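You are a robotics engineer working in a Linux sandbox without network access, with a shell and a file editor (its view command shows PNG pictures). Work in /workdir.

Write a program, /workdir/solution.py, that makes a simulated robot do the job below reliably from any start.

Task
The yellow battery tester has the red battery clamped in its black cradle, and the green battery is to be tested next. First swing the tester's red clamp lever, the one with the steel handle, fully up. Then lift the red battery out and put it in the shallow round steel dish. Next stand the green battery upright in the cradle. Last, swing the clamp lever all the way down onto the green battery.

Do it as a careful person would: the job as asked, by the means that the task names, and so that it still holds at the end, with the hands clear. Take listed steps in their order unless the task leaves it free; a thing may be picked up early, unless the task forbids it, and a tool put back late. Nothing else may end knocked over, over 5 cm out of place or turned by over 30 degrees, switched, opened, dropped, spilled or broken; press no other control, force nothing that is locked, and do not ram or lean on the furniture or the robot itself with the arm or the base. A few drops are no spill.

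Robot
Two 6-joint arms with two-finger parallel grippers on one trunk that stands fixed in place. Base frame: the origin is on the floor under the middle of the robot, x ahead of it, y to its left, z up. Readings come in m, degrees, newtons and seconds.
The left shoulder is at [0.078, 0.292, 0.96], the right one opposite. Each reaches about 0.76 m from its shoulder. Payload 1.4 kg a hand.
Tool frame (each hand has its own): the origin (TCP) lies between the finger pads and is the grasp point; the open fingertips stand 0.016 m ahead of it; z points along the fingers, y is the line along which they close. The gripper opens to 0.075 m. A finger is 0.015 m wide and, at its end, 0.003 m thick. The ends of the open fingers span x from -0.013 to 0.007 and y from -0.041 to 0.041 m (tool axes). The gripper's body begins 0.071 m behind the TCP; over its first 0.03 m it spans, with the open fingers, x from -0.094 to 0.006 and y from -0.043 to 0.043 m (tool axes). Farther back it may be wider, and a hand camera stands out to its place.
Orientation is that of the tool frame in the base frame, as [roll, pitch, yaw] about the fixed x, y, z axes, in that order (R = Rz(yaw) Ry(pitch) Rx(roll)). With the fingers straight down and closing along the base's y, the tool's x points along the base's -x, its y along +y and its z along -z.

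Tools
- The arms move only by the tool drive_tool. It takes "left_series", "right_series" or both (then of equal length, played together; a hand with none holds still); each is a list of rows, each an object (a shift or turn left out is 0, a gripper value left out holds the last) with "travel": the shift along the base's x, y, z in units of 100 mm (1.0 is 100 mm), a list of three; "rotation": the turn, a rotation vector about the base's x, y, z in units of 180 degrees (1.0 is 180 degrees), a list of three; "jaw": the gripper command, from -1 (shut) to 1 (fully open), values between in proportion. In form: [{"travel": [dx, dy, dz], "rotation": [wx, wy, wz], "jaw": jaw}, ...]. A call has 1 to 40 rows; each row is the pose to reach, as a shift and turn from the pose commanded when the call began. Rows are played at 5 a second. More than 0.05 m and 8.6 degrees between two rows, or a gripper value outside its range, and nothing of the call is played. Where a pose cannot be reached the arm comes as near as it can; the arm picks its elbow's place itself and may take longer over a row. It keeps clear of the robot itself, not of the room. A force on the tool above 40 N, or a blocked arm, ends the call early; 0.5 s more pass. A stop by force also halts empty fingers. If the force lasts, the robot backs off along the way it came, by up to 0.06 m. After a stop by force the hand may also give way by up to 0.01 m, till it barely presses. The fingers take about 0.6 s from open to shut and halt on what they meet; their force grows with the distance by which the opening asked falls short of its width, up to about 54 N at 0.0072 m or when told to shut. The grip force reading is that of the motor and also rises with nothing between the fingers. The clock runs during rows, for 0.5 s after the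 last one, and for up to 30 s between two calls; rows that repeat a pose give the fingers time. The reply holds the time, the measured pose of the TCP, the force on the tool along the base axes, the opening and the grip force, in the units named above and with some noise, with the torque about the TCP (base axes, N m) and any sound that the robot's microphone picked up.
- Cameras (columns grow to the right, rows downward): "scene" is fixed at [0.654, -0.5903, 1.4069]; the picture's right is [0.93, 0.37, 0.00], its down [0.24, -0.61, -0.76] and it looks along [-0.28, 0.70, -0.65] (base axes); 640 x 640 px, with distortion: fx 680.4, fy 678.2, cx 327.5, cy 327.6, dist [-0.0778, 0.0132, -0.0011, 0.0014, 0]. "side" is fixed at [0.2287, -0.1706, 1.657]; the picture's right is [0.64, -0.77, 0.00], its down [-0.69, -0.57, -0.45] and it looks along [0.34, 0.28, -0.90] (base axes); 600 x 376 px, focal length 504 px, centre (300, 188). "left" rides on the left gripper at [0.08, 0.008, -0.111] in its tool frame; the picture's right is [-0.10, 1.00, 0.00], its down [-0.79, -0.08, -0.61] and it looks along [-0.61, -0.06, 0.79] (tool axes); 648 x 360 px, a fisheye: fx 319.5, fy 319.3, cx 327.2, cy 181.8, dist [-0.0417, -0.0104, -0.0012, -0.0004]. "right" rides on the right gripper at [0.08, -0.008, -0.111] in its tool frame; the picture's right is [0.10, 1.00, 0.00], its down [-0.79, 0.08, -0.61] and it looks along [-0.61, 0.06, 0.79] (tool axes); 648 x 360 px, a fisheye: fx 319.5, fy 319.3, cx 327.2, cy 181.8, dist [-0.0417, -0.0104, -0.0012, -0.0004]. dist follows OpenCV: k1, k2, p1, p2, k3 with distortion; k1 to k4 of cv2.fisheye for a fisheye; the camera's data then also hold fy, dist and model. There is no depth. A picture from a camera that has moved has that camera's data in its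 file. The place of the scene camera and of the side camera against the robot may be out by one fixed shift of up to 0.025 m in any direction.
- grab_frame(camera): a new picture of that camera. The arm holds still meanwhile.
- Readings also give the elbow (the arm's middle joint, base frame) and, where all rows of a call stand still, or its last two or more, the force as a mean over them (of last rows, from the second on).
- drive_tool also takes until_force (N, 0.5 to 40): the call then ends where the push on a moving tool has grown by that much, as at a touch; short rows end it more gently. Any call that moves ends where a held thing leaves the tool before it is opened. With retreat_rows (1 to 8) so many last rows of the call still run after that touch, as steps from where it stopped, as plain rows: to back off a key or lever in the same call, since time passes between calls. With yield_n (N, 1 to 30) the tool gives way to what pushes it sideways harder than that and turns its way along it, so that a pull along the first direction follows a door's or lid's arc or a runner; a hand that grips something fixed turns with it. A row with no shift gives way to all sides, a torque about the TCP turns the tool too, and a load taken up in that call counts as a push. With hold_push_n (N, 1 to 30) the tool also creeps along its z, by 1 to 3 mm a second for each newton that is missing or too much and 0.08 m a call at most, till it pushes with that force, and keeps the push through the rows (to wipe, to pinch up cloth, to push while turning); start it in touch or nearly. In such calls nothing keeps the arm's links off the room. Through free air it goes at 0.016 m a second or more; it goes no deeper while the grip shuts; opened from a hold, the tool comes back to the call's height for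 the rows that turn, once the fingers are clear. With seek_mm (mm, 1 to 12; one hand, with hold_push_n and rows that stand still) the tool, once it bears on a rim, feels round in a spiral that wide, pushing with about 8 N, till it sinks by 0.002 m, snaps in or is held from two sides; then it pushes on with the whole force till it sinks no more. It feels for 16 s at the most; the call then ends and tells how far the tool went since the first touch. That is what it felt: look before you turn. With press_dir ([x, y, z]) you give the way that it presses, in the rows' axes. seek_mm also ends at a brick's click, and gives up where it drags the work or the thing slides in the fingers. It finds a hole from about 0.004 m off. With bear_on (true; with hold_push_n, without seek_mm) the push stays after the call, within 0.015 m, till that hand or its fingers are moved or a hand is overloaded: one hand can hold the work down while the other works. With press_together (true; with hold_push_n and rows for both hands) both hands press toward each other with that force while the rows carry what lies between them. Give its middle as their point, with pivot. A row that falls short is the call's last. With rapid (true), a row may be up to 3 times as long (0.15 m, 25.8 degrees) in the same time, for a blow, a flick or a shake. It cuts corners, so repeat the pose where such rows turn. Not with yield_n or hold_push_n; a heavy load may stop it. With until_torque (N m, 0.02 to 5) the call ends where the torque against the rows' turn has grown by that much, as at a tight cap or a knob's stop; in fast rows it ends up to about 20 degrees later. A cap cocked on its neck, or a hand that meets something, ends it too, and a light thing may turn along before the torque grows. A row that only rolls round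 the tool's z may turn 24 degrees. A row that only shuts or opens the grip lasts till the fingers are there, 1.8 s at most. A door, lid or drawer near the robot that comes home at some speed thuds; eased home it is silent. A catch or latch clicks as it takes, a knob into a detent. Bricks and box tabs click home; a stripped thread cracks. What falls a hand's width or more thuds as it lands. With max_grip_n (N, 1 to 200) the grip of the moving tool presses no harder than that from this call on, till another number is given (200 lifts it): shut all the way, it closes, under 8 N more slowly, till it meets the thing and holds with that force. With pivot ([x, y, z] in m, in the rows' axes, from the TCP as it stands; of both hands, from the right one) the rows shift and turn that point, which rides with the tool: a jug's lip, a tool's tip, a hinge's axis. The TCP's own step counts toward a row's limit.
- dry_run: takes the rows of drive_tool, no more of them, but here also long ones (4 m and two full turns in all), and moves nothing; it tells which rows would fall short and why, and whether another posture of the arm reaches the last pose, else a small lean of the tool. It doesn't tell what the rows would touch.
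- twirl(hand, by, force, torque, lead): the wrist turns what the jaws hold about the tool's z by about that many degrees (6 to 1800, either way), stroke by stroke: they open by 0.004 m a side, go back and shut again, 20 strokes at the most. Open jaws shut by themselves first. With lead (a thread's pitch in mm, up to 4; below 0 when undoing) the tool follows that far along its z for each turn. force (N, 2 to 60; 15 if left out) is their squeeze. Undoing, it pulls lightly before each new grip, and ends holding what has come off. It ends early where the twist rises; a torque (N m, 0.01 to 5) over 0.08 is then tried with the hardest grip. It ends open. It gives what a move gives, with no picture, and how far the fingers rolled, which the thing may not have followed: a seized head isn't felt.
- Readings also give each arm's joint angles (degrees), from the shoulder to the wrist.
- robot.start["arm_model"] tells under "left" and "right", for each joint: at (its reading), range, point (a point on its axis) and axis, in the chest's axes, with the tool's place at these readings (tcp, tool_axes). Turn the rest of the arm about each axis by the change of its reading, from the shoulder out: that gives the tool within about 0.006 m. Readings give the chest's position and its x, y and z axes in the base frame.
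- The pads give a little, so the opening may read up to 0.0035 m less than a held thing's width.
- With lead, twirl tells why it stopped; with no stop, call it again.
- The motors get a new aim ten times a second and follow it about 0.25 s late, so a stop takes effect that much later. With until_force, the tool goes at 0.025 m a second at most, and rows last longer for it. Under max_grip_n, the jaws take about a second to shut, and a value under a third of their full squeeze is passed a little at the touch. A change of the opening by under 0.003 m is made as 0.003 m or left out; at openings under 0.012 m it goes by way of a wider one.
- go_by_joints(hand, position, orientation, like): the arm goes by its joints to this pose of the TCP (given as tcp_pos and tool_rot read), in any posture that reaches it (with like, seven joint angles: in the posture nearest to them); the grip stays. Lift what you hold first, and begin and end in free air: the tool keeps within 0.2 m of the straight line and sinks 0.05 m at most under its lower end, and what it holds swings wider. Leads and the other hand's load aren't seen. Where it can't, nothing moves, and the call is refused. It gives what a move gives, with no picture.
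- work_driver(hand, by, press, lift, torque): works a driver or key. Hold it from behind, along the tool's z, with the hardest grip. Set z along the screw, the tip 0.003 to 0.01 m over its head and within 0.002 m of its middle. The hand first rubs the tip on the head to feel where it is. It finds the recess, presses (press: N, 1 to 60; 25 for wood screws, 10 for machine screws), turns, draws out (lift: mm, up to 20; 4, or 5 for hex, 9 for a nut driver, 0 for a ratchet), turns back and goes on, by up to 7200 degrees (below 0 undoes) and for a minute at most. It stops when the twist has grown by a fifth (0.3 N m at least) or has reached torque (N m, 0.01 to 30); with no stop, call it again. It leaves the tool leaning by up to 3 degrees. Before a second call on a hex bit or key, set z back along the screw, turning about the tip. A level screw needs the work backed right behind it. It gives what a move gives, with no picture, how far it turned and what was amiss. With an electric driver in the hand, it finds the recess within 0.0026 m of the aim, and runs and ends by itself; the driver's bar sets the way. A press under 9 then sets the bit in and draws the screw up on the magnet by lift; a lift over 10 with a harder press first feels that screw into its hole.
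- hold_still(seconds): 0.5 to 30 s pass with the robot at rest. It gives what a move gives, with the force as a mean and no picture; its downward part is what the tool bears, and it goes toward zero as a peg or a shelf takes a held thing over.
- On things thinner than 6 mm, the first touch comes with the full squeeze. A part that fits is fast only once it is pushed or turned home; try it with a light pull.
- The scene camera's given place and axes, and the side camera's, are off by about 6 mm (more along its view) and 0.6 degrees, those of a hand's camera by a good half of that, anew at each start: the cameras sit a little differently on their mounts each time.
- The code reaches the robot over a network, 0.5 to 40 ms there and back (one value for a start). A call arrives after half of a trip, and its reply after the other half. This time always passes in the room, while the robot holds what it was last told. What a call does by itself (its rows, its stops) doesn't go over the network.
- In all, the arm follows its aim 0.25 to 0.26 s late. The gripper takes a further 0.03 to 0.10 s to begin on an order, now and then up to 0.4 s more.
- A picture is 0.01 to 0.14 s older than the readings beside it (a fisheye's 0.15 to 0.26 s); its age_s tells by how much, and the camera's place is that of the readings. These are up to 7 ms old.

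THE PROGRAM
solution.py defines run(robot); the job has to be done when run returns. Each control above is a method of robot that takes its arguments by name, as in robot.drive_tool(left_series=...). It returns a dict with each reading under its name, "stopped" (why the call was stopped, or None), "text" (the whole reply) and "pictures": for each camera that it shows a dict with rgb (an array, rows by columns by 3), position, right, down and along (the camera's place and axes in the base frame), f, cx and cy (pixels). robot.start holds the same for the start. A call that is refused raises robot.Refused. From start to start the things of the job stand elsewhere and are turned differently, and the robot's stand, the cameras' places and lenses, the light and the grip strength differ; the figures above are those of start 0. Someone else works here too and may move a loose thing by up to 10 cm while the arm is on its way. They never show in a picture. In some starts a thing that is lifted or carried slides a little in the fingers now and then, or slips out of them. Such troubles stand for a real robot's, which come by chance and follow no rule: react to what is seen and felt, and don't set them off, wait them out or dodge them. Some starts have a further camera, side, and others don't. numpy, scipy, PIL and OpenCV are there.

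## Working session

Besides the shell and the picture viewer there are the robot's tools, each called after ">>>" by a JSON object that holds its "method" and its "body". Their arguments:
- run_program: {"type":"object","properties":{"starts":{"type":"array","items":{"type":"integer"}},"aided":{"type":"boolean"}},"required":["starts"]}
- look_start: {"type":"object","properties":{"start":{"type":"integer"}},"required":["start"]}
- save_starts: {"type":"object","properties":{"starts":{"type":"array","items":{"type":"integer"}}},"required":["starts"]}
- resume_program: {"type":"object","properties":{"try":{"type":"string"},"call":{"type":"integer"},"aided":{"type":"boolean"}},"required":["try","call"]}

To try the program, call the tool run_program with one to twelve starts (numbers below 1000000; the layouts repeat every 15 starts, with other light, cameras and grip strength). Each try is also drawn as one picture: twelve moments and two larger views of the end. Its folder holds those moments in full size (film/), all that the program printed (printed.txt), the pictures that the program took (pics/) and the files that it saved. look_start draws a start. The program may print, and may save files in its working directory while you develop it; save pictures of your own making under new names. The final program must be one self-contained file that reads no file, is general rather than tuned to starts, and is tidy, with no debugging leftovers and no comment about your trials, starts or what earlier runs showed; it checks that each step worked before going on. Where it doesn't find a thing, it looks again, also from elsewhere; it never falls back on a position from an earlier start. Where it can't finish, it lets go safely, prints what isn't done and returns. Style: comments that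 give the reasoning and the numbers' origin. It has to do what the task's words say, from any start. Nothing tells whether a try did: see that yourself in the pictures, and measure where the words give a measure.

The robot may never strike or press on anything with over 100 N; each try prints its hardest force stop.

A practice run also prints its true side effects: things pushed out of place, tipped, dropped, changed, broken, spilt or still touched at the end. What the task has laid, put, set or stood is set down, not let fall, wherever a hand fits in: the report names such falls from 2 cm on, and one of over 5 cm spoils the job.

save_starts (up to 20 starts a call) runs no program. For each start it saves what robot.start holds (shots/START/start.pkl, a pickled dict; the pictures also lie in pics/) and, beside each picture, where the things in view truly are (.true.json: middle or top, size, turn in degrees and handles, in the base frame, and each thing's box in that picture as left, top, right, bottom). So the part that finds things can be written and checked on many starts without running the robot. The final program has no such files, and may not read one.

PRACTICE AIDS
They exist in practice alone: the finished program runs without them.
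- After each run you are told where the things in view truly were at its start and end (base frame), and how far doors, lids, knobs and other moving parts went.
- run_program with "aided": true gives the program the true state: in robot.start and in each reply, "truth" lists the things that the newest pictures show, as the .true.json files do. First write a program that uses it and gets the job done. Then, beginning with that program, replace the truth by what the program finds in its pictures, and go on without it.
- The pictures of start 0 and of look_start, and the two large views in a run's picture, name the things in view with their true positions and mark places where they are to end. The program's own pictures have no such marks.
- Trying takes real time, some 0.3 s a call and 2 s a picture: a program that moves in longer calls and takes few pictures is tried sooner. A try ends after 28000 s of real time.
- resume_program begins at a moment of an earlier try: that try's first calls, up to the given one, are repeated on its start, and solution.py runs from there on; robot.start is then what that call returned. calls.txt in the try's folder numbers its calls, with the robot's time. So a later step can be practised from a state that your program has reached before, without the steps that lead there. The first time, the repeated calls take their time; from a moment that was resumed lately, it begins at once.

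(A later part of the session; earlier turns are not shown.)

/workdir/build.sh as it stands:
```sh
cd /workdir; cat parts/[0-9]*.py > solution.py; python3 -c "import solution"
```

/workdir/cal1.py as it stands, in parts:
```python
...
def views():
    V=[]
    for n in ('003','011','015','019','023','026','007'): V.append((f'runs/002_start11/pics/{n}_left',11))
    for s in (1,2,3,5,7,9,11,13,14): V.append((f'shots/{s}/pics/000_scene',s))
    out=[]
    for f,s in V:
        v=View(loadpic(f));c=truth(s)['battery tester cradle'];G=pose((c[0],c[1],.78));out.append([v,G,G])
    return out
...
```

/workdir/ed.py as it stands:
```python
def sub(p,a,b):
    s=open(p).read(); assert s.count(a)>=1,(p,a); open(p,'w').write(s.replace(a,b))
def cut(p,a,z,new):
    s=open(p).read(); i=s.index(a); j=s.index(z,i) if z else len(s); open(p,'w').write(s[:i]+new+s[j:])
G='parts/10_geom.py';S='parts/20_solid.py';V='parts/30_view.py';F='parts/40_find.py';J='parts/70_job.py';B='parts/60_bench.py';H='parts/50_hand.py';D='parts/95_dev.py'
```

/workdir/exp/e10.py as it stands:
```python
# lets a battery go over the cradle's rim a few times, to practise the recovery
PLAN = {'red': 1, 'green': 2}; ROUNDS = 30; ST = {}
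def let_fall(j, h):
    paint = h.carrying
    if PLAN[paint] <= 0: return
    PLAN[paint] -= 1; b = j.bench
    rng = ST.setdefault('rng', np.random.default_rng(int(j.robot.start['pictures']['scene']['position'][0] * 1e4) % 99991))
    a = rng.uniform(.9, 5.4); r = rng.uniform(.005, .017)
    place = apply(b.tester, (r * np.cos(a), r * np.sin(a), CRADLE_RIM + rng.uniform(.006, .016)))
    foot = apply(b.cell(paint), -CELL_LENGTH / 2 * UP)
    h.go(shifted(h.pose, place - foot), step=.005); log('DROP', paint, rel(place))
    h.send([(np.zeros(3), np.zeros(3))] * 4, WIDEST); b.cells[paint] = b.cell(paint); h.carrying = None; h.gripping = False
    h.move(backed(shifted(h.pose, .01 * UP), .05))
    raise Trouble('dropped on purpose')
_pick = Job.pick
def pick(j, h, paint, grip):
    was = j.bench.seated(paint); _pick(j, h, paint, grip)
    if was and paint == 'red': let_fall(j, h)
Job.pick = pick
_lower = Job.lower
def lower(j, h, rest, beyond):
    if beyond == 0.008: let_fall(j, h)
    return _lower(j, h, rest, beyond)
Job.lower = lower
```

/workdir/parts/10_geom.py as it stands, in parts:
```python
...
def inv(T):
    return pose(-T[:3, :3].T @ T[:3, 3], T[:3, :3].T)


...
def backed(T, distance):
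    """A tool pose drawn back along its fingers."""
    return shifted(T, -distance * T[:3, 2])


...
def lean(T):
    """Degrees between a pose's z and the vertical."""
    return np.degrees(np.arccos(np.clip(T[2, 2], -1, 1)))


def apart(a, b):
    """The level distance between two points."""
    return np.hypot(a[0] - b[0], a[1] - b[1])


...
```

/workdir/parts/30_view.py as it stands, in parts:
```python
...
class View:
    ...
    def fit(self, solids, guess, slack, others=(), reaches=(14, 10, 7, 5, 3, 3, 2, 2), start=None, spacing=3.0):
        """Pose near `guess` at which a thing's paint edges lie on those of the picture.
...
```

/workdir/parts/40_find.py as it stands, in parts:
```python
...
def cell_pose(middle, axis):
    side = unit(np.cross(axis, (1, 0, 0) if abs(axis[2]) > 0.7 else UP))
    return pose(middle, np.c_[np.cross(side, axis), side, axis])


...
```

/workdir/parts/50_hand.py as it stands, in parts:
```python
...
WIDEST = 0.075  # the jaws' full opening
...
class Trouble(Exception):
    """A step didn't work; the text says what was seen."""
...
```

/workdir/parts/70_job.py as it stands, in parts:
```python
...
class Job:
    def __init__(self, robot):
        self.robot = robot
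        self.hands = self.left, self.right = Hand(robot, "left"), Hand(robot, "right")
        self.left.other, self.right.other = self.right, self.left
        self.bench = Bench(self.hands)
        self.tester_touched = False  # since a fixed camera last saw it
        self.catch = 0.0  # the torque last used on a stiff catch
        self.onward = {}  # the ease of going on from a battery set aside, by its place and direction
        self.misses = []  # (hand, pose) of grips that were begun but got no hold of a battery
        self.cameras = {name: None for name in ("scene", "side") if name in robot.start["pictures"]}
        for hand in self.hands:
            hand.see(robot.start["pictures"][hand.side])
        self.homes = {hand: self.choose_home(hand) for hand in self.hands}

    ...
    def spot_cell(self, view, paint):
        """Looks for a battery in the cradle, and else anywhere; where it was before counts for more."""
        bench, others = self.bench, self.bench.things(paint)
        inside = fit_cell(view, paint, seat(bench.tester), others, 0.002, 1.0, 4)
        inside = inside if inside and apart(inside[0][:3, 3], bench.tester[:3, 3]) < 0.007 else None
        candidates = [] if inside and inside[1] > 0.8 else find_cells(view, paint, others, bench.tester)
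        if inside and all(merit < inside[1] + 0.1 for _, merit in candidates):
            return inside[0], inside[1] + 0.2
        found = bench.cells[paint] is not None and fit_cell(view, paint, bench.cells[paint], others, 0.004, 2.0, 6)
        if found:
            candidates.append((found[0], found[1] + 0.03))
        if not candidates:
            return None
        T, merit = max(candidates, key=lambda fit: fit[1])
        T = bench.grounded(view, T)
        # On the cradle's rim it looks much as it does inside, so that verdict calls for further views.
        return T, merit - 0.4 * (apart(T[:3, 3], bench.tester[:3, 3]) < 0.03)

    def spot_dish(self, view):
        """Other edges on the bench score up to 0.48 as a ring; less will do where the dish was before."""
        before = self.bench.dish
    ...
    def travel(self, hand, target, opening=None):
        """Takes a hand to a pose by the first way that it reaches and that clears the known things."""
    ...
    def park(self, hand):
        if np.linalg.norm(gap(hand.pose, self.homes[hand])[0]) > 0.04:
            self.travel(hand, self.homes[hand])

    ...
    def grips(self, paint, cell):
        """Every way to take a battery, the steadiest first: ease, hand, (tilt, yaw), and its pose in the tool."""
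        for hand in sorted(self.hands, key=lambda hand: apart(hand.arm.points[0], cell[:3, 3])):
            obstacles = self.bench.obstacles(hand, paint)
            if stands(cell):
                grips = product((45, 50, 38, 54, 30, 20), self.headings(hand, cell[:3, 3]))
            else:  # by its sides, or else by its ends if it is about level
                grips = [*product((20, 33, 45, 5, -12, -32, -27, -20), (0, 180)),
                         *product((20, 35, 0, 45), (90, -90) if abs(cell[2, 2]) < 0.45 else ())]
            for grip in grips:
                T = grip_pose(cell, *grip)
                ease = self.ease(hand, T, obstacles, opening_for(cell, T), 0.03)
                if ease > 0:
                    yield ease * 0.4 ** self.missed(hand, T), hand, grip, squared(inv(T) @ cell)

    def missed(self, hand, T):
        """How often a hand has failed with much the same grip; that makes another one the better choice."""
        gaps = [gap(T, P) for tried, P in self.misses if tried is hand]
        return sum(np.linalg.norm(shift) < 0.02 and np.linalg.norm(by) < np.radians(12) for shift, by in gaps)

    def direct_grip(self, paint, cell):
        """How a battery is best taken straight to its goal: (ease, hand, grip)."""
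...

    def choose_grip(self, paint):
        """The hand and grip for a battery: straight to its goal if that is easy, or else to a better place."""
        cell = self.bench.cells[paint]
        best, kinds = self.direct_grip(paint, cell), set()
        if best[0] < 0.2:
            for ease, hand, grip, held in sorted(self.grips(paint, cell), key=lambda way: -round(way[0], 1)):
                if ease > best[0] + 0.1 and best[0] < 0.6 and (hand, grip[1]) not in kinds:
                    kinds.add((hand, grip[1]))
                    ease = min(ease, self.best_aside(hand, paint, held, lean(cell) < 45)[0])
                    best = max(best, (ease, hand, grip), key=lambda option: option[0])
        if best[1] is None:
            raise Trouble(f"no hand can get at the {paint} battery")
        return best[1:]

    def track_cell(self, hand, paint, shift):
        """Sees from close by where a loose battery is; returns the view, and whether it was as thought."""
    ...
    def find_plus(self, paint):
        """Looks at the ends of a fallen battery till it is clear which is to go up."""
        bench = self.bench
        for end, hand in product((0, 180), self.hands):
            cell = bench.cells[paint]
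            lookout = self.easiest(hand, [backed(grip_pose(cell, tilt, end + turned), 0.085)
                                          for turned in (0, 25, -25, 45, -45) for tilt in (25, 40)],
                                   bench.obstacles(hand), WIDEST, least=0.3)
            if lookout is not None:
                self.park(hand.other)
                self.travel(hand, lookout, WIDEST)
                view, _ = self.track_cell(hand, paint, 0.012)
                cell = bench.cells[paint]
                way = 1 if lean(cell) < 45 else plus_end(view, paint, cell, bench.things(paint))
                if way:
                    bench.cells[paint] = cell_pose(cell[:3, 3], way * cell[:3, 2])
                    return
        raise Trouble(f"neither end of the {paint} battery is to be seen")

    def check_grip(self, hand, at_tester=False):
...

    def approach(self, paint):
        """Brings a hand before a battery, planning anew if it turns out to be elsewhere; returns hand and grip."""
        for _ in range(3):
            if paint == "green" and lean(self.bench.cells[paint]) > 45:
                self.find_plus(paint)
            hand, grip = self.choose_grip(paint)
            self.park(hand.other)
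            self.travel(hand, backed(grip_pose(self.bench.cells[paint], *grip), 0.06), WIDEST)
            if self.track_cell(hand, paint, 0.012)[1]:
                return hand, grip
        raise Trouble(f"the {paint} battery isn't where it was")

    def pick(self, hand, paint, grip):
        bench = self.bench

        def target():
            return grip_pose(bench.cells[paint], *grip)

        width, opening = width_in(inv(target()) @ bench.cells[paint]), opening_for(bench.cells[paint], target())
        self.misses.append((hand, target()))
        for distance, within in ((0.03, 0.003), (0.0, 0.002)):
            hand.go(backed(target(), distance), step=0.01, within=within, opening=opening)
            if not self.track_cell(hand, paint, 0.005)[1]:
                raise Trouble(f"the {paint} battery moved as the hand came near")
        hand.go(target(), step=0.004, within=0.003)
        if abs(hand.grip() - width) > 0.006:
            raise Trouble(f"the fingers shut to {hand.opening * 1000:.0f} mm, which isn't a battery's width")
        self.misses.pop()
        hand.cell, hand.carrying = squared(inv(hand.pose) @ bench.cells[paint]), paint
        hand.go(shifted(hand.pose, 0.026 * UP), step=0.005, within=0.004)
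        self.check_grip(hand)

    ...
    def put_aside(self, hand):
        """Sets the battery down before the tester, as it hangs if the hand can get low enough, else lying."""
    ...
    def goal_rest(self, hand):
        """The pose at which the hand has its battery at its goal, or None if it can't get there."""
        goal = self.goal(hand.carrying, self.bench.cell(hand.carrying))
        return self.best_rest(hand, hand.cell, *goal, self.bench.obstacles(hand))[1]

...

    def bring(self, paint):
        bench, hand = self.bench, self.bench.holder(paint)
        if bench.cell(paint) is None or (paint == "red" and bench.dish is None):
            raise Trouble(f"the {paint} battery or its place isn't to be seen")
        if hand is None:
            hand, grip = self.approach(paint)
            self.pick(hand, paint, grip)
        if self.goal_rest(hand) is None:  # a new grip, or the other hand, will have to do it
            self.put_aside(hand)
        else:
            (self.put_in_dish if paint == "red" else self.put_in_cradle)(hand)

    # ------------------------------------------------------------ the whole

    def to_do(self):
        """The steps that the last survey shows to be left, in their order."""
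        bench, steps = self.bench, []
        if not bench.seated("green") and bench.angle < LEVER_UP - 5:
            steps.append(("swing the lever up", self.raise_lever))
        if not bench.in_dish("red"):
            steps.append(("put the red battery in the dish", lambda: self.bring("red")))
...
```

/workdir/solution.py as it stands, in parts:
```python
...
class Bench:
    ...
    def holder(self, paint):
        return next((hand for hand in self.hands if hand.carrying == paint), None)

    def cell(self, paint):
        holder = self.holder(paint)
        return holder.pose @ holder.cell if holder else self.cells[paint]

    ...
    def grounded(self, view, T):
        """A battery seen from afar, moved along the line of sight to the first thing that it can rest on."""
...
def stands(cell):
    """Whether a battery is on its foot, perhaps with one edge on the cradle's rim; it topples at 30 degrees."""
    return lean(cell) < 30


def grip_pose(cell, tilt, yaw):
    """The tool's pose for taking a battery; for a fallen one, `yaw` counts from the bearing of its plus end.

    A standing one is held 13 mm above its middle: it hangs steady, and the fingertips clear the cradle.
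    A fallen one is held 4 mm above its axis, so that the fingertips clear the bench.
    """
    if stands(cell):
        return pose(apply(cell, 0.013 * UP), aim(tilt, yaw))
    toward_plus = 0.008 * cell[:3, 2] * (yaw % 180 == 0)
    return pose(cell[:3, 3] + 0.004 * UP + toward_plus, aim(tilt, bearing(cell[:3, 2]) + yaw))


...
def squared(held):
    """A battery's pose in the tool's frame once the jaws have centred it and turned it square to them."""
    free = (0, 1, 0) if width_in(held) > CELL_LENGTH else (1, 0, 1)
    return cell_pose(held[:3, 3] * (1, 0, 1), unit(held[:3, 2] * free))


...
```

```bash
cd /workdir; cat > /tmp/p.py <<'EOF'
from ed import *
sub(J,'''        T, merit = max(candidates, key=lambda fit: fit[1])
        T = bench.grounded(view, T)
        # On the cradle's rim it looks much as it does inside, so that verdict calls for further views.
        return T, merit - 0.4 * (apart(T[:3, 3], bench.tester[:3, 3]) < 0.03)
''','''        T, merit = max(candidates, key=lambda fit: fit[1])
        T = bench.grounded(view, T)
        # Two verdicts call for further views: on the cradle's rim, where it looks much as it does inside,
        # and toppled although its former pose still fits.
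        on_rim = apart(T[:3, 3], bench.tester[:3, 3]) < 0.03
        return T, merit - (0.4 if on_rim else 0.12 if found and stands(found[0]) and not stands(T) else 0)
''')
sub(J,'''        """Looks at the ends of a fallen battery till it is clear which is to go up."""''',
 '''        """Looks at the ends of a fallen battery; returns whether that tells which is to go up."""''')
sub(J,'''                    bench.cells[paint] = cell_pose(cell[:3, 3], way * cell[:3, 2])
                    return
        raise Trouble(f"neither end of the {paint} battery is to be seen")
''','''                    bench.cells[paint] = cell_pose(cell[:3, 3], way * cell[:3, 2])
                    return True
        return False
''')
cut(J,'    def approach(self, paint):','    def pick(self','''    def approach(self, paint):
        """Brings a hand before a battery, planning anew if it turns out to be elsewhere.

        Returns the hand, the grip, and whether the battery may go to its goal: the green one needs its plus end up.
        """
        for _ in range(3):
            ready = paint == "red" or lean(self.bench.cells[paint]) < 45 or self.find_plus(paint)
            hand, grip = self.choose_grip(paint, ready)
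            self.park(hand.other)
            self.travel(hand, backed(grip_pose(self.bench.cells[paint], *grip), 0.06), WIDEST)
            if self.track_cell(hand, paint, 0.012)[1]:
                return hand, grip, ready
        raise Trouble(f"the {paint} battery isn't where it was")

''')
sub(J,'''    def choose_grip(self, paint):''','''    def choose_grip(self, paint, ready):''')
sub(J,'''        best, kinds = self.direct_grip(paint, cell), set()''','''        best, kinds = self.direct_grip(paint, cell) if ready else (-1.0, None, None), set()''')
cut(J,'    def bring(self, paint):','    # ------------------------------------------------------------ the whole','''    def bring(self, paint):
        bench, hand = self.bench, self.bench.holder(paint)
        if bench.cell(paint) is None or (paint == "red" and bench.dish is None):
            raise Trouble(f"the {paint} battery or its place isn't to be seen")
        if hand is None:
            hand, grip, self.ready = self.approach(paint)
            self.pick(hand, paint, grip)
        if not self.ready or self.goal_rest(hand) is None:  # a better look, a new grip or the other hand is needed
            self.put_aside(hand)
        else:
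            (self.put_in_dish if paint == "red" else self.put_in_cradle)(hand)

''')
sub(J,'''        self.cameras = {name''','''        self.ready = False  # whether the battery last picked up may go straight to its goal
        self.cameras = {name''')
EOF
python3 /tmp/p.py; cat parts/50_hand.py | sed -n 1,267p; cat t_lie.py; cat parts/95_dev.py | head -100
```

```text
# ---------------------------------------------------------------- the arms

WIDEST = 0.075  # the jaws' full opening
JOINTS = [0, 1, 3, 4, 5, 6]  # the third of the seven readings is no joint
# From the joints' lag behind their command: N m per radian under load, and the lag that friction leaves.
STIFFNESS = np.array([80.0, 80.0, 80.0, 10.0, 10.0, 10.0])
FRICTION_LAG = np.radians([0.22, 0.65, 0.55, 0.42, 0.4, 0.35])
MOST_LEAD = 0.075  # at 0.09 to 0.1 m behind its command a hand counts as blocked
# The robot keeps a hand's camera off its own body: x and z up to which its beam counts, and a shoulder's radius.
BEAM, SHOULDER = (0.16, 0.88), 0.08


class Trouble(Exception):
    """A step didn't work; the text says what was seen."""


class Arm:
    """The joints of one arm, from the robot's own model."""

    def __init__(self, model, chest):
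        self.at = np.radians(model["at"])[JOINTS]
        self.low, self.high = np.radians(model["range"])[JOINTS].T
        self.points = apply(chest, model["point"])[JOINTS]
        self.axes = unit(np.array(model["axis"])[JOINTS] @ chest[:3, :3].T)
        self.tool = chest @ pose(model["tcp"], Rotation.from_matrix(np.transpose(model["tool_axes"])).as_matrix())

    def forward(self, angles):
        """Tool poses, Jacobians and the joints' places for rows of joint angles."""
        T = np.tile(np.eye(4), (len(angles), 1, 1))
        points, axes = [], []
        for k in range(6):
            points.append(T[:, :3, :3] @ self.points[k] + T[:, :3, 3])
            axes.append(T[:, :3, :3] @ self.axes[k])
            joint = np.tile(np.eye(4), (len(angles), 1, 1))
            joint[:, :3, :3] = spin(np.outer(angles[:, k] - self.at[k], self.axes[k]))
            joint[:, :3, 3] = self.points[k] - joint[:, :3, :3] @ self.points[k]
            T = T @ joint
        T = T @ self.tool
        points, axes = np.stack(points, 2), np.stack(axes, 2)
        return T, np.concatenate([np.cross(axes, T[:, :3, 3:] - points, axis=1), axes], 1), points

    def inverse(self, poses):
        """Joint angles for these poses, and the degrees that each has to spare (below 0: out of reach)."""
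        poses = np.asarray(poses)
        angles = np.tile(np.radians([0.0, 45, 60, 50, 90, 0]), (len(poses), 1))  # elbow up, wrist straight
        heading = np.arctan2(*(poses[:, :2, 3] - self.points[0, :2]).T[::-1])
        angles[:, 0] = heading * self.axes[0, 2]
        weight = np.array([1, 1, 1, 0.2, 0.2, 0.2])
        for _ in range(40):
            T, J, _ = self.forward(angles)
            error = weight * np.c_[poses[:, :3, 3] - T[:, :3, 3],
                                   spin_of(poses[:, :3, :3] @ T[:, :3, :3].transpose(0, 2, 1))]
            if np.abs(error).max() < 1e-5:
                break
            Jt = (J * weight[:, None]).transpose(0, 2, 1)
            step = np.linalg.solve(Jt @ Jt.transpose(0, 2, 1) + 2e-5 * np.eye(6), Jt @ error[..., None])[..., 0]
            step *= np.minimum(1, 0.35 / (np.abs(step).max(1, keepdims=True) + 1e-12))
            angles = np.clip(angles + step, self.low - 0.1, self.high + 0.1)
        spare = np.degrees(np.minimum(angles - self.low, self.high - angles)).min(1)
        return angles, np.where(np.abs(error).max(1) < 5e-4, spare, -10.0)


def between(start, waypoints, step):
    """Poses on straight lines through the waypoints, at most `step` and 5 degrees apart."""
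    poses = []
    for end in waypoints:
        shift, rotation = gap(start, end)
        n = int(np.ceil(max(1, np.linalg.norm(shift) / step, np.degrees(np.linalg.norm(rotation)) / 5)))
        poses += [part_way(start, end, i / n) for i in range(1, n + 1)]
        start = end
    return poses


class Hand:
    """One arm with its gripper and camera.

    The readings are some millimetres and degrees out. `offset` and `twist`, measured with the hand's
    camera, turn them into the pose that the tool really has among the things on the bench.
    """

    def __init__(self, robot, side):
        self.robot, self.side, self.reply = robot, side, robot.start
        self.arm = Arm(robot.start["arm_model"][side],
                       pose(robot.start["chest position"], np.transpose(robot.start["chest axes"])))
        self.offset, self.twist, self.located = np.zeros(3), np.eye(3), False
        self.lens = View(robot.start["pictures"][side], side)
        self.mount, self.mount_known = inv(self.reading) @ self.lens.T, False
        self.friction = np.array([-FRICTION_LAG, FRICTION_LAG])  # each joint's lag going down and going up
        self.command = self.angles  # where the joints were last told to be
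        self.strain = np.zeros(6)  # how far of that is a lead that makes the hand bear on something
        self.other = None
        self.gripping = False
        self.carrying = None  # the paint of the battery in the jaws
        self.cell = np.eye(4)  # and its pose in the tool's frame

    def mirrored(self, x, y, z, tilt, yaw):
        sign = 1 if self.side == "left" else -1
        return pose((x, sign * y, z), aim(tilt, sign * yaw))

    def value(self, name):
        return np.array(self.reply[f"{self.side}_{name}"], float)

    @property
    def reading(self):
        return pose(self.value("tcp_pos"), turn("xyz", self.value("tool_rot")))

    @property
    def pose(self):
        return shifted(self.reading @ pose(rotation=self.twist), self.offset)

    @property
    def position(self):
        return self.pose[:3, 3]

    @property
    def angles(self):
        return self.arm.inverse([self.reading])[0][0]

    @property
    def opening(self):
        return float(self.value("opening"))

    def correct(self, true_pose):
        read = self.reading
        self.offset, self.twist = true_pose[:3, 3] - read[:3, 3], read[:3, :3].T @ true_pose[:3, :3]
        self.located = True

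    def solve(self, poses):
        return self.arm.inverse([shifted(T, -self.offset) @ pose(rotation=self.twist.T) for T in poses])

    def spare(self, poses):
        """For planning: the joints' degrees to spare, or less near full stretch or near the robot's body.

        An elbow bent by 27 degrees has only 3 mm of reach left, and friction rules the arm there.
        """
        angles, spare = self.solve(poses)
        camera = np.array([apply(T, HAND_BODY[-1].corners) for T in poses]) - self.offset
        room = np.minimum((camera[..., ::2] - BEAM).max(2),
                          np.linalg.norm(camera - self.arm.points[1], axis=2) - SHOULDER).min(1)
        return np.min([spare, (np.degrees(angles[:, 2]) - 27) / 2, room / 0.002], axis=0)

    def silhouette(self, T):
        """What the arm and the hand hide from a camera when the tool is at T; the links are 0.1 m thick."""
        joints = self.arm.forward(self.solve([T])[0])[2][0].T
        ball = 0.05 * unit(np.array([step for step in product((-1, 0, 1), repeat=3) if any(step)]))
        links = [Solid("unknown", np.vstack([a + ball, b + ball])) for a, b in zip(joints[1:4], joints[2:5])]
        return [(links, np.eye(4)), (gripper(self.opening) + HAND_BODY, T)]

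    def sweep(self, start, end, lift=0.0):
        """Poses from one to the other with the joints turning evenly, which keeps them within their limits.

        lift: degrees by which the shoulder raises the whole arm meanwhile, which costs no reach.
        """
        first, last = self.solve([start, end])[0]
        up = np.radians([0, -lift, 0, 0, 0, 0])
        legs = [np.linspace(a, b, int(np.abs(b - a).max() / np.radians(8)) + 2)[1:]
                for a, b in ((first, first + up), (first + up, last + up), (last + up, last)) if (a != b).any()]
        poses = self.arm.forward(np.vstack([first, *legs]))[0][1:-1]
        return [shifted(T @ pose(rotation=self.twist), self.offset) for T in poses] + [end]

    def in_view(self, T, points):
        """The share of these points that the hand's camera has in its picture when the tool is at T."""
        return self.lens.inside(self.lens.pixels(apply(inv(T @ self.mount), points)), 10).mean()

    def calibrate(self, view):
        """Finds the camera's true place on the hand from the outline of the open fingers."""
        view.T, view.blockers = self.pose @ self.mount, []
        fingers = gripper(self.opening, "dark")
        slack = [0.004] * 3 + [0.3] * 3  # the stated error of the mount
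        fits = [view.fit(fingers, self.pose, slack, reaches=(reach, 12, 8, 6, 4, 3, 2, 2)) for reach in (12, 24)]
        T, share, _ = max(fits, key=lambda fit: fit[1])
        if share > 0.75:
            self.mount, self.mount_known = inv(T) @ view.T, True

    def see(self, picture=None):
        """A view through this hand's camera; the picture lags, so the hand must have come to rest."""
        view = View(picture or self.robot.grab_frame(camera=self.side)["pictures"][self.side], self.side)
        if not self.mount_known and self.opening > 0.06:
            self.calibrate(view)
        view.T, view.blockers = self.pose @ self.mount, [(gripper(max(self.opening, 0.001)), self.pose)]
        return view

    def send(self, steps, opening=None):
        """Plays (shift, rotation vector) rows, each counted from the present command."""
        jaw = {} if opening is None else {"jaw": float(np.clip(2 * opening / WIDEST - 1, -1, 1))}
        rows = [{"travel": (10 * d).tolist(), "rotation": (w / np.pi).tolist(), **jaw} for d, w in steps]
        self.reply = self.other.reply = self.robot.drive_tool(**{f"{self.side}_series": rows})
        short = "out of reach" in self.reply["text"]
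        for hand in (self, self.other):
            if self.reply["stopped"] or short and hand is self:  # the command is then back where the arm is
                hand.command, hand.strain = hand.angles, np.zeros(6)
        if self.carrying and self.opening < 1.4 * CELL_RADIUS:
            paint, self.carrying = self.carrying, None
            raise Trouble(f"the {paint} battery left the fingers")
        if self.reply["stopped"] or short:
            raise Trouble(f"the {self.side} arm didn't finish a move ({self.reply['stopped'] or 'out of reach'})")

    def grip(self, down_to=0.0):
        """Shuts the jaws, but no further than that opening; returns the width of what they hold."""
        self.gripping = True
        self.send([(np.zeros(3), np.zeros(3))] * 3, down_to)
        return self.opening

    def release(self):
        """Takes the strain off, and opens the jaws by 13 mm a side."""
        self.strain = self.strain + self.sag([self.angles])[0]
        self.gripping, self.carrying = False, None
        self.relax()
        self.send([(np.zeros(3), np.zeros(3))] * 3, self.opening + 0.026)

    def sag(self, angles):
        """How far the weight of what is carried pulls each joint back, for rows of joint angles."""
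        return self.arm.forward(np.array(angles))[1][:, 2] * (CELL_WEIGHT if self.carrying else 0) / STIFFNESS

    def move(self, *waypoints, step=0.015, touching=False, push=None, torque=(0, 0, 0), opening=None):
        """Moves through the waypoints, each joint's command leading by its friction and its sag.

        touching: what the hand falls short is remembered as strain, to be taken back by a later push.
        push, torque: what the tool is to exert at the end; the soft joints' commands have to lead for that.
        """
        poses = between(self.pose, waypoints, step)
        angles, spare = self.solve([self.pose] + poses)
        if spare[1:].min() < min(spare[0], 0) - 1.5:
            raise Trouble(f"the {self.side} arm can't reach there")
        strain = self.strain
        if push is not None:
            J = self.arm.forward(angles[-1:])[1][0]
            strain = J.T @ np.r_[push, torque] / STIFFNESS
            strain *= min(1, MOST_LEAD / (np.linalg.norm(J[:3] @ strain) + 1e-9))
        sag = self.sag(angles)
        commands, lag = [self.command], self.command - self.strain - sag[0] - angles[0]
        for i in range(1, len(angles)):
            # A joint that hardly has to move isn't pushed through its friction, or it would hunt.
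            heed = np.clip((angles[i] - angles[i - 1]) / np.radians(0.06), -1, 1)
            lag = lag + np.abs(heed) * (np.where(heed > 0, self.friction[1], self.friction[0]) - lag)
            commands.append(angles[i] + lag + sag[i] + self.strain + (strain - self.strain) * i / len(poses))
        # At 3 degrees a joint and row the arm doesn't swing, and a row stays under the limit of 0.05 m.
        rows = [row for a, b in zip(commands, commands[1:])
                for row in np.linspace(a, b, int(np.abs(b - a).max() / np.radians(3)) + 2)[1:]]
        for i in range(0, len(rows), 38):
            base, *part = self.arm.forward(np.array([self.command] + rows[i:i + 38]))[0]
            self.command = rows[i:i + 38][-1]
            self.send([gap(base, row) for row in part + part[-1:] * 2], opening)  # two rows to come to rest
        behind = self.command - strain - sag[-1] - self.angles
        self.strain = strain + touching * (behind - np.clip(behind, *self.friction))
        if not touching and push is None:  # friction varies, also with the load, so it is learnt on the way
            limits = np.array([[-3.0, -0.1], [0.1, 3.0]])[..., None] * FRICTION_LAG
            for known, (low, high) in zip(self.friction, limits):
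                known += 0.6 * (np.abs(lag - known) < 0.1 * FRICTION_LAG) * (np.clip(behind, low, high) - known)

    def go(self, *waypoints, within=0.002, **options):
        """Moves in free air, and takes out what is left of the error at the end."""
        self.move(*waypoints, **options)
        for _ in range(4):
            shift, rotation = gap(self.pose, waypoints[-1])
            if np.linalg.norm(shift) < within and np.linalg.norm(rotation) < np.radians(2):
                break
            self.move(waypoints[-1], step=0.006)

    def relax(self):
        """Takes the command back to where the hand is, so that it doesn't jump when it lets go."""
        if self.strain.any():
            try:
                self.move(self.pose, push=np.zeros(3))
            finally:
                self.strain = np.zeros(6)
# python t_lie.py paint N [layouts]: planning for fallen batteries with an ideal arm
from t_plan import *
paint=sys.argv[1]
for s in (map(int,sys.argv[3:]) if sys.argv[3:] else range(15)):
  for seed in range(int(sys.argv[2])):
    j=fake(s);b=j.bench;rng=np.random.default_rng(seed+1000*s);b.angle=100;t0=time.time();out=[]
    dev.print=lambda *a:out.append(' '.join(map(str,a)))
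    a,z=(b.cells['green'][:3,3],b.tester[:3,3]) if paint=='green' else (b.tester[:3,3],b.dish)
    for _ in range(999):
        p=a+(z-a)*rng.uniform()+rng.normal(0,.04,3);br=rng.uniform(-180,180);ax=turn('z',br)[:,0]
        on=TESTER[0].distance(apply(inv(b.tester),[[p[0],p[1],BENCH+.01]]))[0]<-.003
        T=cell_pose(np.r_[p[:2],BENCH+CELL_RADIUS+TESTER_TOP*on],ax)
        pts=np.vstack([apply(b.tester,x.cloud) for x in TESTER]+[DISH_WALL+b.dish])
        if CELL[paint][0].distance(apply(inv(T),pts)).min()>-.0005 and p[0]<b.tester[0,3]+.06 and apart(p,b.dish)>.07 and (paint=='green' or apart(p,b.cells['green'][:3,3])>.05): break
    if paint=='green': b.cells['red']=cell_pose(b.dish+(DISH_FLOOR+CELL_LENGTH/2)*UP,UP)
    b.cells[paint]=T
    td=j.to_do
    j.to_do=lambda:[x for x in td() if paint in x[0]] if len(out)<7 else []
    j.work()
    bad=[o for o in out if not o.startswith(('Step','Done'))]
    print(s,seed,'T',b.tester[:2,3].round(2),'at',(T-b.tester)[:3,3].round(3),'%d'%br,*j.said[:4],'ms %.0f'%min([t[1] for t in j.trace]+[9]),bad[:1] or '',len(bad) or '','%.0fs'%(time.time()-t0),flush=True)


# ---- DEV ONLY
import pickle, time, traceback
np.set_printoptions(suppress=True, precision=1, linewidth=200)
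LOG = []
def log(*a):
    LOG.append(' '.join(str(x) for x in a))
class Spy:
    def __init__(s, r): s.r = r; s.start = r.start; s.Refused = r.Refused; s.n = 0; s.truth = {}; s.t = 0; s.keep(r.start); s.calls = []
    def keep(s, o):
        for t in o.get('truth', []) or []:
            s.truth[t['name'] + str(t.get('id', ''))] = t
        s.last = o.get('truth', []) or []
    def __getattr__(s, n):
        def f(**k):
            o = getattr(s.r, n)(**k); s.n += 1; s.keep(o); s.t = o.get('time', s.t)
            if n != 'grab_frame':
                s.calls.append((s.n, k, {a: b for a, b in o.items() if a not in ('pictures', 'truth')}))
                for l in o['text'].split('\n'):
                    if l.strip() and not l.startswith(('left_', 'right_', 'chest', 'time', 'left joints', 'right joints', 'stops so far')): log('      !', l[:160])
            return o
        return f
def tstr(r):
    out = cells = ''
    for t in r.last:
        if t['name'] == 'battery tester contact arm': out += ' LEV %s' % t.get('now')
        if t['name'] == 'battery tester': out += ' TES %s %s t%s' % (t['centre'], t.get('yaw'), t.get('tilt'))
        if t['name'] == 'torch battery': cells += ' B%s t%s' % (t['centre'], t.get('tilt'))
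        if t['name'] == 'battery tester test button' and abs(t['now']) > .0002: out += ' BUTTON %s' % t['now']
    return out + cells
def mm(v): return (1000 * np.asarray(v)).round(1)
def wrapm(cls, name, after=None, before=None):
    f = getattr(cls, name)
    def g(self, *a, **k):
        if before: before(self, *a, **k)
        r = f(self, *a, **k)
        if after: after(self, r, *a, **k)
        return r
    setattr(cls, name, g)
JOB = [None]
def rel(p):
    t = JOB[0].bench.tester
    return mm(apply(inv(t), p)) if t is not None else mm(p)
def a_move(h, r, *w, **k):
    d, rot = gap(h.pose, w[-1])
    log('   %d t%.0f %s move' % (h.robot.n, h.robot.t, h.side[0]), rel(h.position), 'err', mm(-d), np.degrees(-rot).round(1), 'F', h.value('ft_force').round(), 'My %.2f' % h.value('ft_torque')[1], 'op %.1f' % (1000 * h.opening), 'str', np.degrees(h.strain).round(1) if h.strain.any() else '')
wrapm(Hand, 'move', a_move)
wrapm(Hand, 'grip', lambda h, r, *a: log('   %d grip %.1f F %s' % (h.robot.n, 1000 * r, h.value('grip_force'))))
_loc = View.locate
def loc(v, solids, guess, *a, **k):
    r = _loc(v, solids, guess, *a, **k)
    if VERB[0]:
        d, w = gap(guess, r[0])
        log('     %d %s loc %s' % (JOB[0].robot.n, v.camera, 'tester' if solids[0] is TESTER[0] else solids[0].paint), 'sh %.2f n %d' % r[1:], 'd', mm(d), np.degrees(w).round(1), tstr(JOB[0].robot) if solids[0] is TESTER[0] else '')
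    if v.fisheye and VERB[0]:
        def pk(th): return [([(x.paint, x.corners.astype(np.float32)) for x in so], T) for so, T in th]
        FULL.append((JOB[0].robot.n, v.camera, v.T.copy(), pk([(solids, guess)]), a[0], pk(a[1]), a[2:], k, pk(v.blockers), r))
    VIEWS.append((JOB[0].robot.n, v.camera, v.T.copy(), 'tester' if solids[0] is TESTER[0] else solids[0].paint, r[0], guess))
    return r
VERB = [True]; VIEWS = []; FULL = []
View.locate = loc
_fc = find_cells
def find_cells(view, paint, others, *a):
    VERB[0] = False; r = _fc(view, paint, others, *a); VERB[0] = True
    log('     find_cells', view.camera, paint, [(rel(T[:3, 3]), round(T[2, 2], 2), round(m, 2)) for T, m in r]); return r
_fd = find_dish
def find_dish(view, *a, **k):
    r = _fd(view, *a, **k); log('     %d dish' % JOB[0].robot.n, view.camera, r[0] is not None and rel(r[0]), '%.2f' % r[1]); return r
_fl = find_lever
def find_lever(view, *a):
    r = _fl(view, *a); log('     %d lever' % JOB[0].robot.n, view.camera, r and np.round(r, 2).tolist(), tstr(JOB[0].robot)); return r
def a_survey(j, r):
    b = j.bench
    log('SURVEY %d tester' % j.robot.n, mm(b.tester[:3, 3]), '%.1f' % bearing(b.tester[:3, 0]), 'lev %.1f' % b.angle, {p: (None if b.cell(p) is None else (rel(b.cell(p)[:3, 3]), round(lean(b.cell(p))))) for p in b.cells}, 'dish', b.dish is not None and rel(b.dish), 'cpu %.0f' % time.process_time())
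wrapm(Job, 'survey', a_survey)
def a_ft(j, r): log('   TESTER off home', mm((j.bench.tester - j.bench.home)[:2, 3]), '%.1f' % (bearing(j.bench.tester[:3, 0]) - bearing(j.bench.home[:3, 0])))
wrapm(Job, 'follow_tester', a_ft); wrapm(Job, 'survey', a_ft)
wrapm(Job, 'take_lever', before=lambda j, g, T: log('  target tilt %.0f yaw %.0f' % (180 - lean(T), bearing(T[:3, 2]) - bearing(j.bench.tester[:3, 0]))))
for _n in ('hold_tester', 'face_lever', 'take_lever', 'leave_lever', 'work_catch', 'stroke', 'pick', 'lower', 'let_go', 'put_aside', 'find_plus', 'put_in_dish', 'put_in_cradle', 'withdraw'):
    wrapm(Job, _n, before=lambda j, *a, _n=_n, **k: log(' >', _n, [x for x in a if isinstance(x, (int, float, str))]))
wrapm(Job, 'choose_grip', lambda j, r, *a: log(' grip chosen', r[0].side, r[1:], 'cpu %.0f' % time.process_time()))
wrapm(Job, 'check_grip', lambda j, r, h, *a: log('     held', mm(h.cell[:3, 3]), 'axis', h.cell[:3, 2].round(3).tolist(), 'foot', rel(apply(h.pose @ h.cell, -CELL_LENGTH / 2 * UP)), 'lean %.1f' % lean(h.pose @ h.cell)))
_print = print
def print(*a):
    log('##', *a); _print(JOB[0].robot.n, *a)
def run(robot):
    robot = Spy(robot); job = JOB[0] = Job.__new__(Job)
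    try:
        job.__init__(robot); job.work()
    except Exception:
        log(traceback.format_exc()); _print(traceback.format_exc())
    open('log.txt', 'w').write('\n'.join(LOG) + '\n'); pickle.dump(VIEWS, open('views.pkl', 'wb')); pickle.dump(FULL, open('full.pkl', 'wb'))
    pickle.dump(({a: b for a, b in robot.start.items() if a != 'pictures'}, robot.calls), open('calls.pkl', 'wb'))
```

```bash
cd /workdir; cat > /tmp/p.py <<'EOF'
from ed import *
sub(B,'''    toward_plus = 0.008 * cell[:3, 2] * (yaw % 180 == 0)''','''    toward_plus = 0.008 * cell[:3, 2] * (abs(yaw) != 90)''')
sub(J,'''            else:  # by its sides, or else by its ends if it is about level
                grips = [*product((20, 33, 45, 5, -12, -32, -27, -20), (0, 180)),
                         *product((20, 35, 0, 45), (90, -90) if abs(cell[2, 2]) < 0.45 else ())]
''','''            else:  # by its sides; by its ends if it is about level; or askew, for the jaws to turn it square
                grips = [*product((20, 33, 45, 5, -12, -32, -27, -20), (0, 180)),
                         *product((20, 35, 0, 45), (90, -90) if abs(cell[2, 2]) < 0.45 else ()),
                         *product((20, 45), (20, -20, 160, -160))]
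''')
sub(J,'''                if ease > 0:
                    yield ease * 0.4 ** self.missed(hand, T), hand, grip, squared(inv(T) @ cell)
''','''                askew = not stands(cell) and grip[1] % 90 != 0
                if ease > 0:
                    yield ease * 0.4 ** (askew + self.missed(hand, T)), hand, grip, squared(inv(T) @ cell)
''')
EOF
python3 /tmp/p.py; sh build.sh; cat t_plan.py | head -70; (timeout 560 python3 t_lie.py green 2 > o1.txt 2>&1 &  timeout 560 python3 t_plan.py - 1 > o2.txt 2>&1; wait); cat o1.txt | cut -c1-220; cat o2.txt | cut -c1-200
```

```text
# planning test with an ideal arm and ideal sight
from dev import *
import time,copy
class Rb:
    Refused=KeyError
def fake(s,move=None,seed=0,lying=None):
    rb=Rb();rb.start=pickle.load(open(f'shots/{s}/start.pkl','rb'));tr=truth(s);rng=np.random.default_rng(seed)
    Hand.see=lambda *a:None
    j=Job(rb);b=j.bench;c=tr['battery tester cradle'];j.trace=[]
    b.tester=pose((c[0],c[1],BENCH));b.home=b.tester;b.angle=1.2;b.cells={'red':seat(b.tester),'green':cell_pose(np.r_[tr['green'][:2],BENCH+CELL_LENGTH/2],UP)};b.dish=np.r_[tr['steel parts dish'][:2],BENCH]
    b.spots=apply(b.tester,BEFORE_TESTER)
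    if move:
        for _ in range(200):
            a=rng.uniform(0,6.28);d=rng.uniform(.04,.1)*np.array([np.cos(a),np.sin(a),0])
            g=b.cells['green'][:3,3]+d*(move=='green');di=b.dish+d*(move=='dish');T=shifted(b.tester,d*(move=='tester'))
            dist=lambda p:TESTER[0].distance(apply(inv(T),[[p[0],p[1],BENCH+.01]]))[0]
            if dist(g)>.03 and dist(di)>.07 and apart(g,di)>.09 and di[0]>.27 and g[0]>.25: break
        b.move_tester(T);b.home=T;b.cells['green'][:3,3]=g;b.dish=di
    for h in j.hands:
        h.reply=dict(rb.start);h.located=True
        def mv(*w,h=h,step=.015,touching=False,push=None,torque=None,opening=None):
            ps=between(h.pose,w,step);sp=h.solve([h.pose]+ps)[1]
            if sp[1:].min()<min(sp[0],0)-1.5: raise Trouble('cannot reach '+' '.join(f.name for f in __import__('traceback').extract_stack()[-5:-1]))
            j.trace.append((h.side,h.spare(ps).min()))
            T=w[-1].copy()
            if h.carrying and touching: T[2,3]=max(T[2,3],h.floor)
            h.reply[h.side+'_tcp_pos']=T[:3,3];h.reply[h.side+'_tool_rot']=Rotation.from_matrix(T[:3,:3]).as_euler('xyz',degrees=True)
            if opening is not None:h.reply[h.side+'_opening']=opening
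        def snd(steps,opening=None,h=h,**k):
            if opening is not None:h.reply[h.side+'_opening']=j.width if h.gripping else opening
        h.move=mv;h.send=snd
    j.survey=j.follow_tester=lambda:None;j.sight=lambda *a,**k:None;j.spot_lever=lambda v:(b.angle,1);j.check_grip=lambda *a:None
    j.track_cell=lambda *a:(None,True);dev.plus_end=lambda *a:1
    pk=j.pick
    def pk2(h,paint,grip): j.width=width_in(inv(grip_pose(b.cells[paint],*grip))@b.cells[paint]);pk(h,paint,grip)
    j.pick=pk2;j.dish_moved=lambda *a:False
    pl=j.take_lever;ll=j.leave_lever;j.strokes=[];j.stiff=True
    def p2(p,T): j.width=p.width;j.g=p;pl(p,T);j.strokes.append('%s%d'%({PLATE:'P',HANDLE:'H',BOTH_LEGS:'S%d(%d,%d)/'%(bearing(T[:3,2])-bearing(b.tester[:3,0]),1000*(b.tester-b.home)[0,3],bearing(b.tester[:3,0]))}[p],180-lean(T)))
    def l3(t):
        if j.g is BOTH_LEGS: t=14 if t>0 else -20
        elif t: t=max(t,7-b.angle)
        ll(t);j.strokes[-1]+='>%d'%b.angle
    j.take_lever=p2;j.leave_lever=l3
    ht=j.hold_tester
    def h2(a): j.width=0;ht(a);T=j.right.pose;j.strokes.append('[%d/%d y%.0f]'%(180-lean(T),bearing(T[:3,2]),1000*(T-b.tester)[1,3]))
    j.hold_tester=h2
    lo=j.lower
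    def l2(h,rest,*a): h.floor=rest[2,3];return lo(h,rest,*a)
    j.lower=l2
    j.fixed_view=j.hand_view=lambda *a:None
    cg=j.choose_grip;pa=j.put_aside
    def c2(*a):
        r=cg(*a);j.said.append('%s%d/%d'%(r[0].side[0],*r[1]));return r
    def a2(h):
        p=h.carrying;pa(h);j.said[-1]+='*(%.2f,%.2f,%d)'%(*(b.cells[p]-b.tester)[:2,3],bearing(b.cells[p][:3,2]))
    j.choose_grip=c2;j.put_aside=a2;j.said=[]
    return j
import dev
if __name__=='__main__':
  move=sys.argv[1] if sys.argv[1]!='-' else None
  for s in (map(int,sys.argv[3:]) if sys.argv[3:] else range(15)):
   for seed in range(int(sys.argv[2])):
    j=fake(s,move,seed+100*s);t0=time.time();b=j.bench;out=[]
    dev.print=lambda *a:out.append(' '.join(map(str,a)))
    where=' T %s G %s D %s'%(b.tester[:2,3].round(2),(b.cells['green']-b.tester)[:2,3].round(2),b.dish[:2].round(2))
    j.work()
    bad=[o for o in out if not o.startswith(('Step','Done'))]
    if bad or not move: print(s,seed,where,*j.said[:3],*j.strokes[:14],'minspare %.0f'%min(t[1] for t in j.trace),out[out.index(bad[0])-1] if bad else '',bad[:1],len(bad),out[-1],'%.0fs'%(time.time()-t0),flush=True)
0 0 T [0.6  0.07] at [-0.021  0.065  0.016] -27 l20/0*(-0.09,0.11,75) l-27/0 ms 1   56s
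0 1 T [0.6  0.07] at [-0.021  0.077  0.016] -170 l45/180*(-0.09,0.03,-143) l-32/0 ms 1   23s
1 0 T [0.5  0.14] at [-0.088  0.138  0.016] 10 l45/0*(-0.09,0.11,52) l-27/0 ms 1   49s
1 1 T [0.5  0.14] at [-0.112  0.091  0.016] -115 l-32/0 ms 1   11s
2 0 T [ 0.55 -0.04] at [0.023 0.154 0.016] -179 l45/180*(-0.09,0.03,-157) l-32/0 ms 1   31s
2 1 T [ 0.55 -0.04] at [-0.048  0.139  0.016] -24 l45/0*(-0.09,0.11,60) l-32/0 ms 1   47s
3 0 T [0.55 0.01] at [-0.023  0.095  0.016] -23 l45/0*(-0.09,0.11,65) l-27/0 ms 1   45s
3 1 T [0.55 0.01] at [-0.077  0.032  0.016] -156 l-32/0 ms 1   5s
4 0 T [0.5  0.15] at [0.003 0.134 0.016] -21 l45/0*(-0.09,0.11,54) l-27/0 ms 1   35s
4 1 T [0.5  0.15] at [-0.045  0.108  0.016] -179 l45/180 ms 1   4s
5 0 T [0.55 0.1 ] at [-0.168  0.055  0.016] -116 l-32/0 ms -0   6s
5 1 T [0.55 0.1 ] at [-0.071  0.039  0.016] 96 l-32/0 ms -0   5s
6 0 T [0.45 0.12] at [-0.123 -0.053  0.016] -178 l0/90*(-0.09,0.03,-116) l-32/0 ms 1   13s
6 1 T [0.45 0.12] at [-0.098 -0.025  0.016] 53 l33/180 ms 1   5s
7 0 T [0.5  0.04] at [-0.007  0.145  0.016] 25 l45/0*(-0.15,0.11,32) l-27/0 ms 2   64s
7 1 T [0.5  0.04] at [0.024 0.124 0.016] -112 l45/160 ms 2   5s
8 0 T [0.5  0.09] at [-0.045  0.074  0.016] 121 l45/160 ms 0   32s
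8 1 T [0.5  0.09] at [0.013 0.05  0.016] 4 l35/-90*(-0.09,0.03,63) l-32/0 ms 1   13s
9 0 T [0.55 0.16] at [0.003 0.082 0.016] -5 l45/0*(-0.09,0.03,74) l-27/0 ms 2   27s
9 1 T [0.55 0.16] at [0.049 0.097 0.016] -35 l45/0*(-0.09,0.03,74) l-27/0 ms 2   29s
10 0 T [0.5  0.18] at [0.041 0.094 0.016] -147 l45/180 ms 2   15s
10 1 T [0.5  0.18] at [-0.011  0.092  0.016] -70 l45/0*(-0.09,0.03,45) l-27/0 ms 2   22s
11 0 T [0.5  0.06] at [0.024 0.083 0.016] -166 l33/180 ms 1   5s
0 0  T [0.6  0.07] G [0.   0.09] D [ 0.51 -0.18] l50/-22 l45/-13 [52/35 y-54] S-77(0,0)/72>15 H78>49 P78>84 P78>100 P48>71 P42>36 H42>7 S-82(0,0)/65>1 minspare 1  [] 0 Done: the red battery is in the 
1 0  T [0.5  0.14] G [-0.14  0.15] D [ 0.37 -0.18] l45/10 l45/43 [52/35 y-54] S-82(0,0)/65>15 H78>73 P78>100 P24>48 P54>25 H48>7 S-87(0,0)/65>1 minspare 1  [] 0 Done: the red battery is in the dish, a
2 0  T [ 0.55 -0.04] G [0.   0.12] D [ 0.46 -0.26] r54/13 l45/-24 [52/35 y-54] S-77(0,0)/60>15 H78>44 P78>73 P78>100 P48>71 P48>42 H48>14 H60>7 S-87(0,0)/65>1 minspare 1  [] 0 Done: the red battery is
3 0  T [0.55 0.01] G [0.   0.12] D [ 0.46 -0.21] l50/0 l50/-19 [52/35 y-54] S-77(0,0)/60>15 H78>55 P78>90 P78>100 P42>65 P36>25 H48>7 S-87(0,0)/65>1 minspare 1  [] 0 Done: the red battery is in the di
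4 0  T [0.5  0.15] G [-0.03  0.15] D [ 0.31 -0.01] l45/11 l45/0 [45/49 y-55] S-82(0,0)/60>15 H78>73 P78>100 P17>42 H30>7 S-87(0,0)/65>1 minspare 1  [] 0 Done: the red battery is in the dish, and the g
5 0  T [0.55 0.1 ] G [-0.08  0.09] D [ 0.38 -0.17] l45/-6 r50/49 [52/35 y-54] S-82(0,0)/72>15 H78>61 P78>100 P30>53 P48>25 H48>7 S-87(0,0)/65>1 minspare -0  [] 0 Done: the red battery is in the dish, 
6 0  T [0.45 0.12] G [-0.07 -0.01] D [ 0.29 -0.15] l45/-10 l45/-31 [52/35 y-54] S-87(0,0)/65>15 H78>78 P72>100 P12>36 H36>7 S-87(0,0)/65>1 minspare 1  [] 0 Done: the red battery is in the dish, and th
7 0  T [0.5  0.04] G [-0.04  0.2 ] D [ 0.37 -0.07] l50/0 l50/-9 [38/64 y-54] S-87(0,0)/65>15 H78>61 P78>100 P30>53 P48>25 H48>7 S-87(0,0)/65>1 minspare 2  [] 0 Done: the red battery is in the dish, an
8 0  T [0.5  0.09] G [-0.07  0.07] D [ 0.35 -0.19] l45/-10 l45/-20 [52/35 y-54] S-87(0,0)/65>15 H78>67 P78>100 P24>48 P54>25 H48>7 S-87(0,0)/65>1 minspare 1  [] 0 Done: the red battery is in the dish,
9 0  T [0.55 0.16] G [0.   0.12] D [ 0.46 -0.06] l50/0 l50/-2 [52/35 y-54] S-77(0,0)/60>15 H78>67 P78>100 P30>53 P48>25 H48>7 S-82(0,0)/65>1 minspare 2  [] 0 Done: the red battery is in the dish, and 
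10 0  T [0.5  0.18] G [-0.03  0.15] D [ 0.29 -0.09] l50/0 l50/3 [52/35 y-54] S-77(0,0)/60>15 H78>73 P78>100 P17>42 H30>7 S-87(0,0)/65>1 minspare 2  [] 0 Done: the red battery is in the dish, and the g
11 0  T [0.5  0.06] G [0.   0.12] D [ 0.41 -0.16] l50/1 r50/47 [52/35 y-54] S-87(0,0)/60>15 H78>67 P78>100 P30>53 P48>25 H48>7 S-87(0,0)/65>1 minspare 1  [] 0 Done: the red battery is in the dish, and
12 0  T [0.5 0.1] G [-0.03  0.15] D [ 0.41 -0.26] l50/-9 l45/-7 [52/35 y-54] S-87(0,0)/60>15 H78>67 P78>100 P24>48 P54>25 H48>7 S-87(0,0)/65>1 minspare 1  [] 0 Done: the red battery is in the dish, an
13 0  T [0.6  0.11] G [0.   0.12] D [ 0.51 -0.11] l45/10 l45/-7 H78>1 [45/59 y-58] S-77(-7,9)/65>15 H78>55 P78>90 P78>100 P42>65 P36>25 H48>7 S-82(0,0)/65>1 minspare 1  [] 0 Done: the red battery is i
14 0  T [0.6  0.06] G [0.   0.12] D [ 0.51 -0.16] l45/-8 l45/-12 H78>1 [45/59 y-58] S-77(-7,9)/65>15 H78>49 P78>84 P78>100 P48>71 P42>36 H42>7 S-87(0,0)/78>1 minspare 1  [] 0 Done: the red battery is 
```

```bash
cd /workdir; cat parts/[0-9]*.py exp/e10.py > solution.py; python3 -c "import solution"
```

```text
(no output)
```

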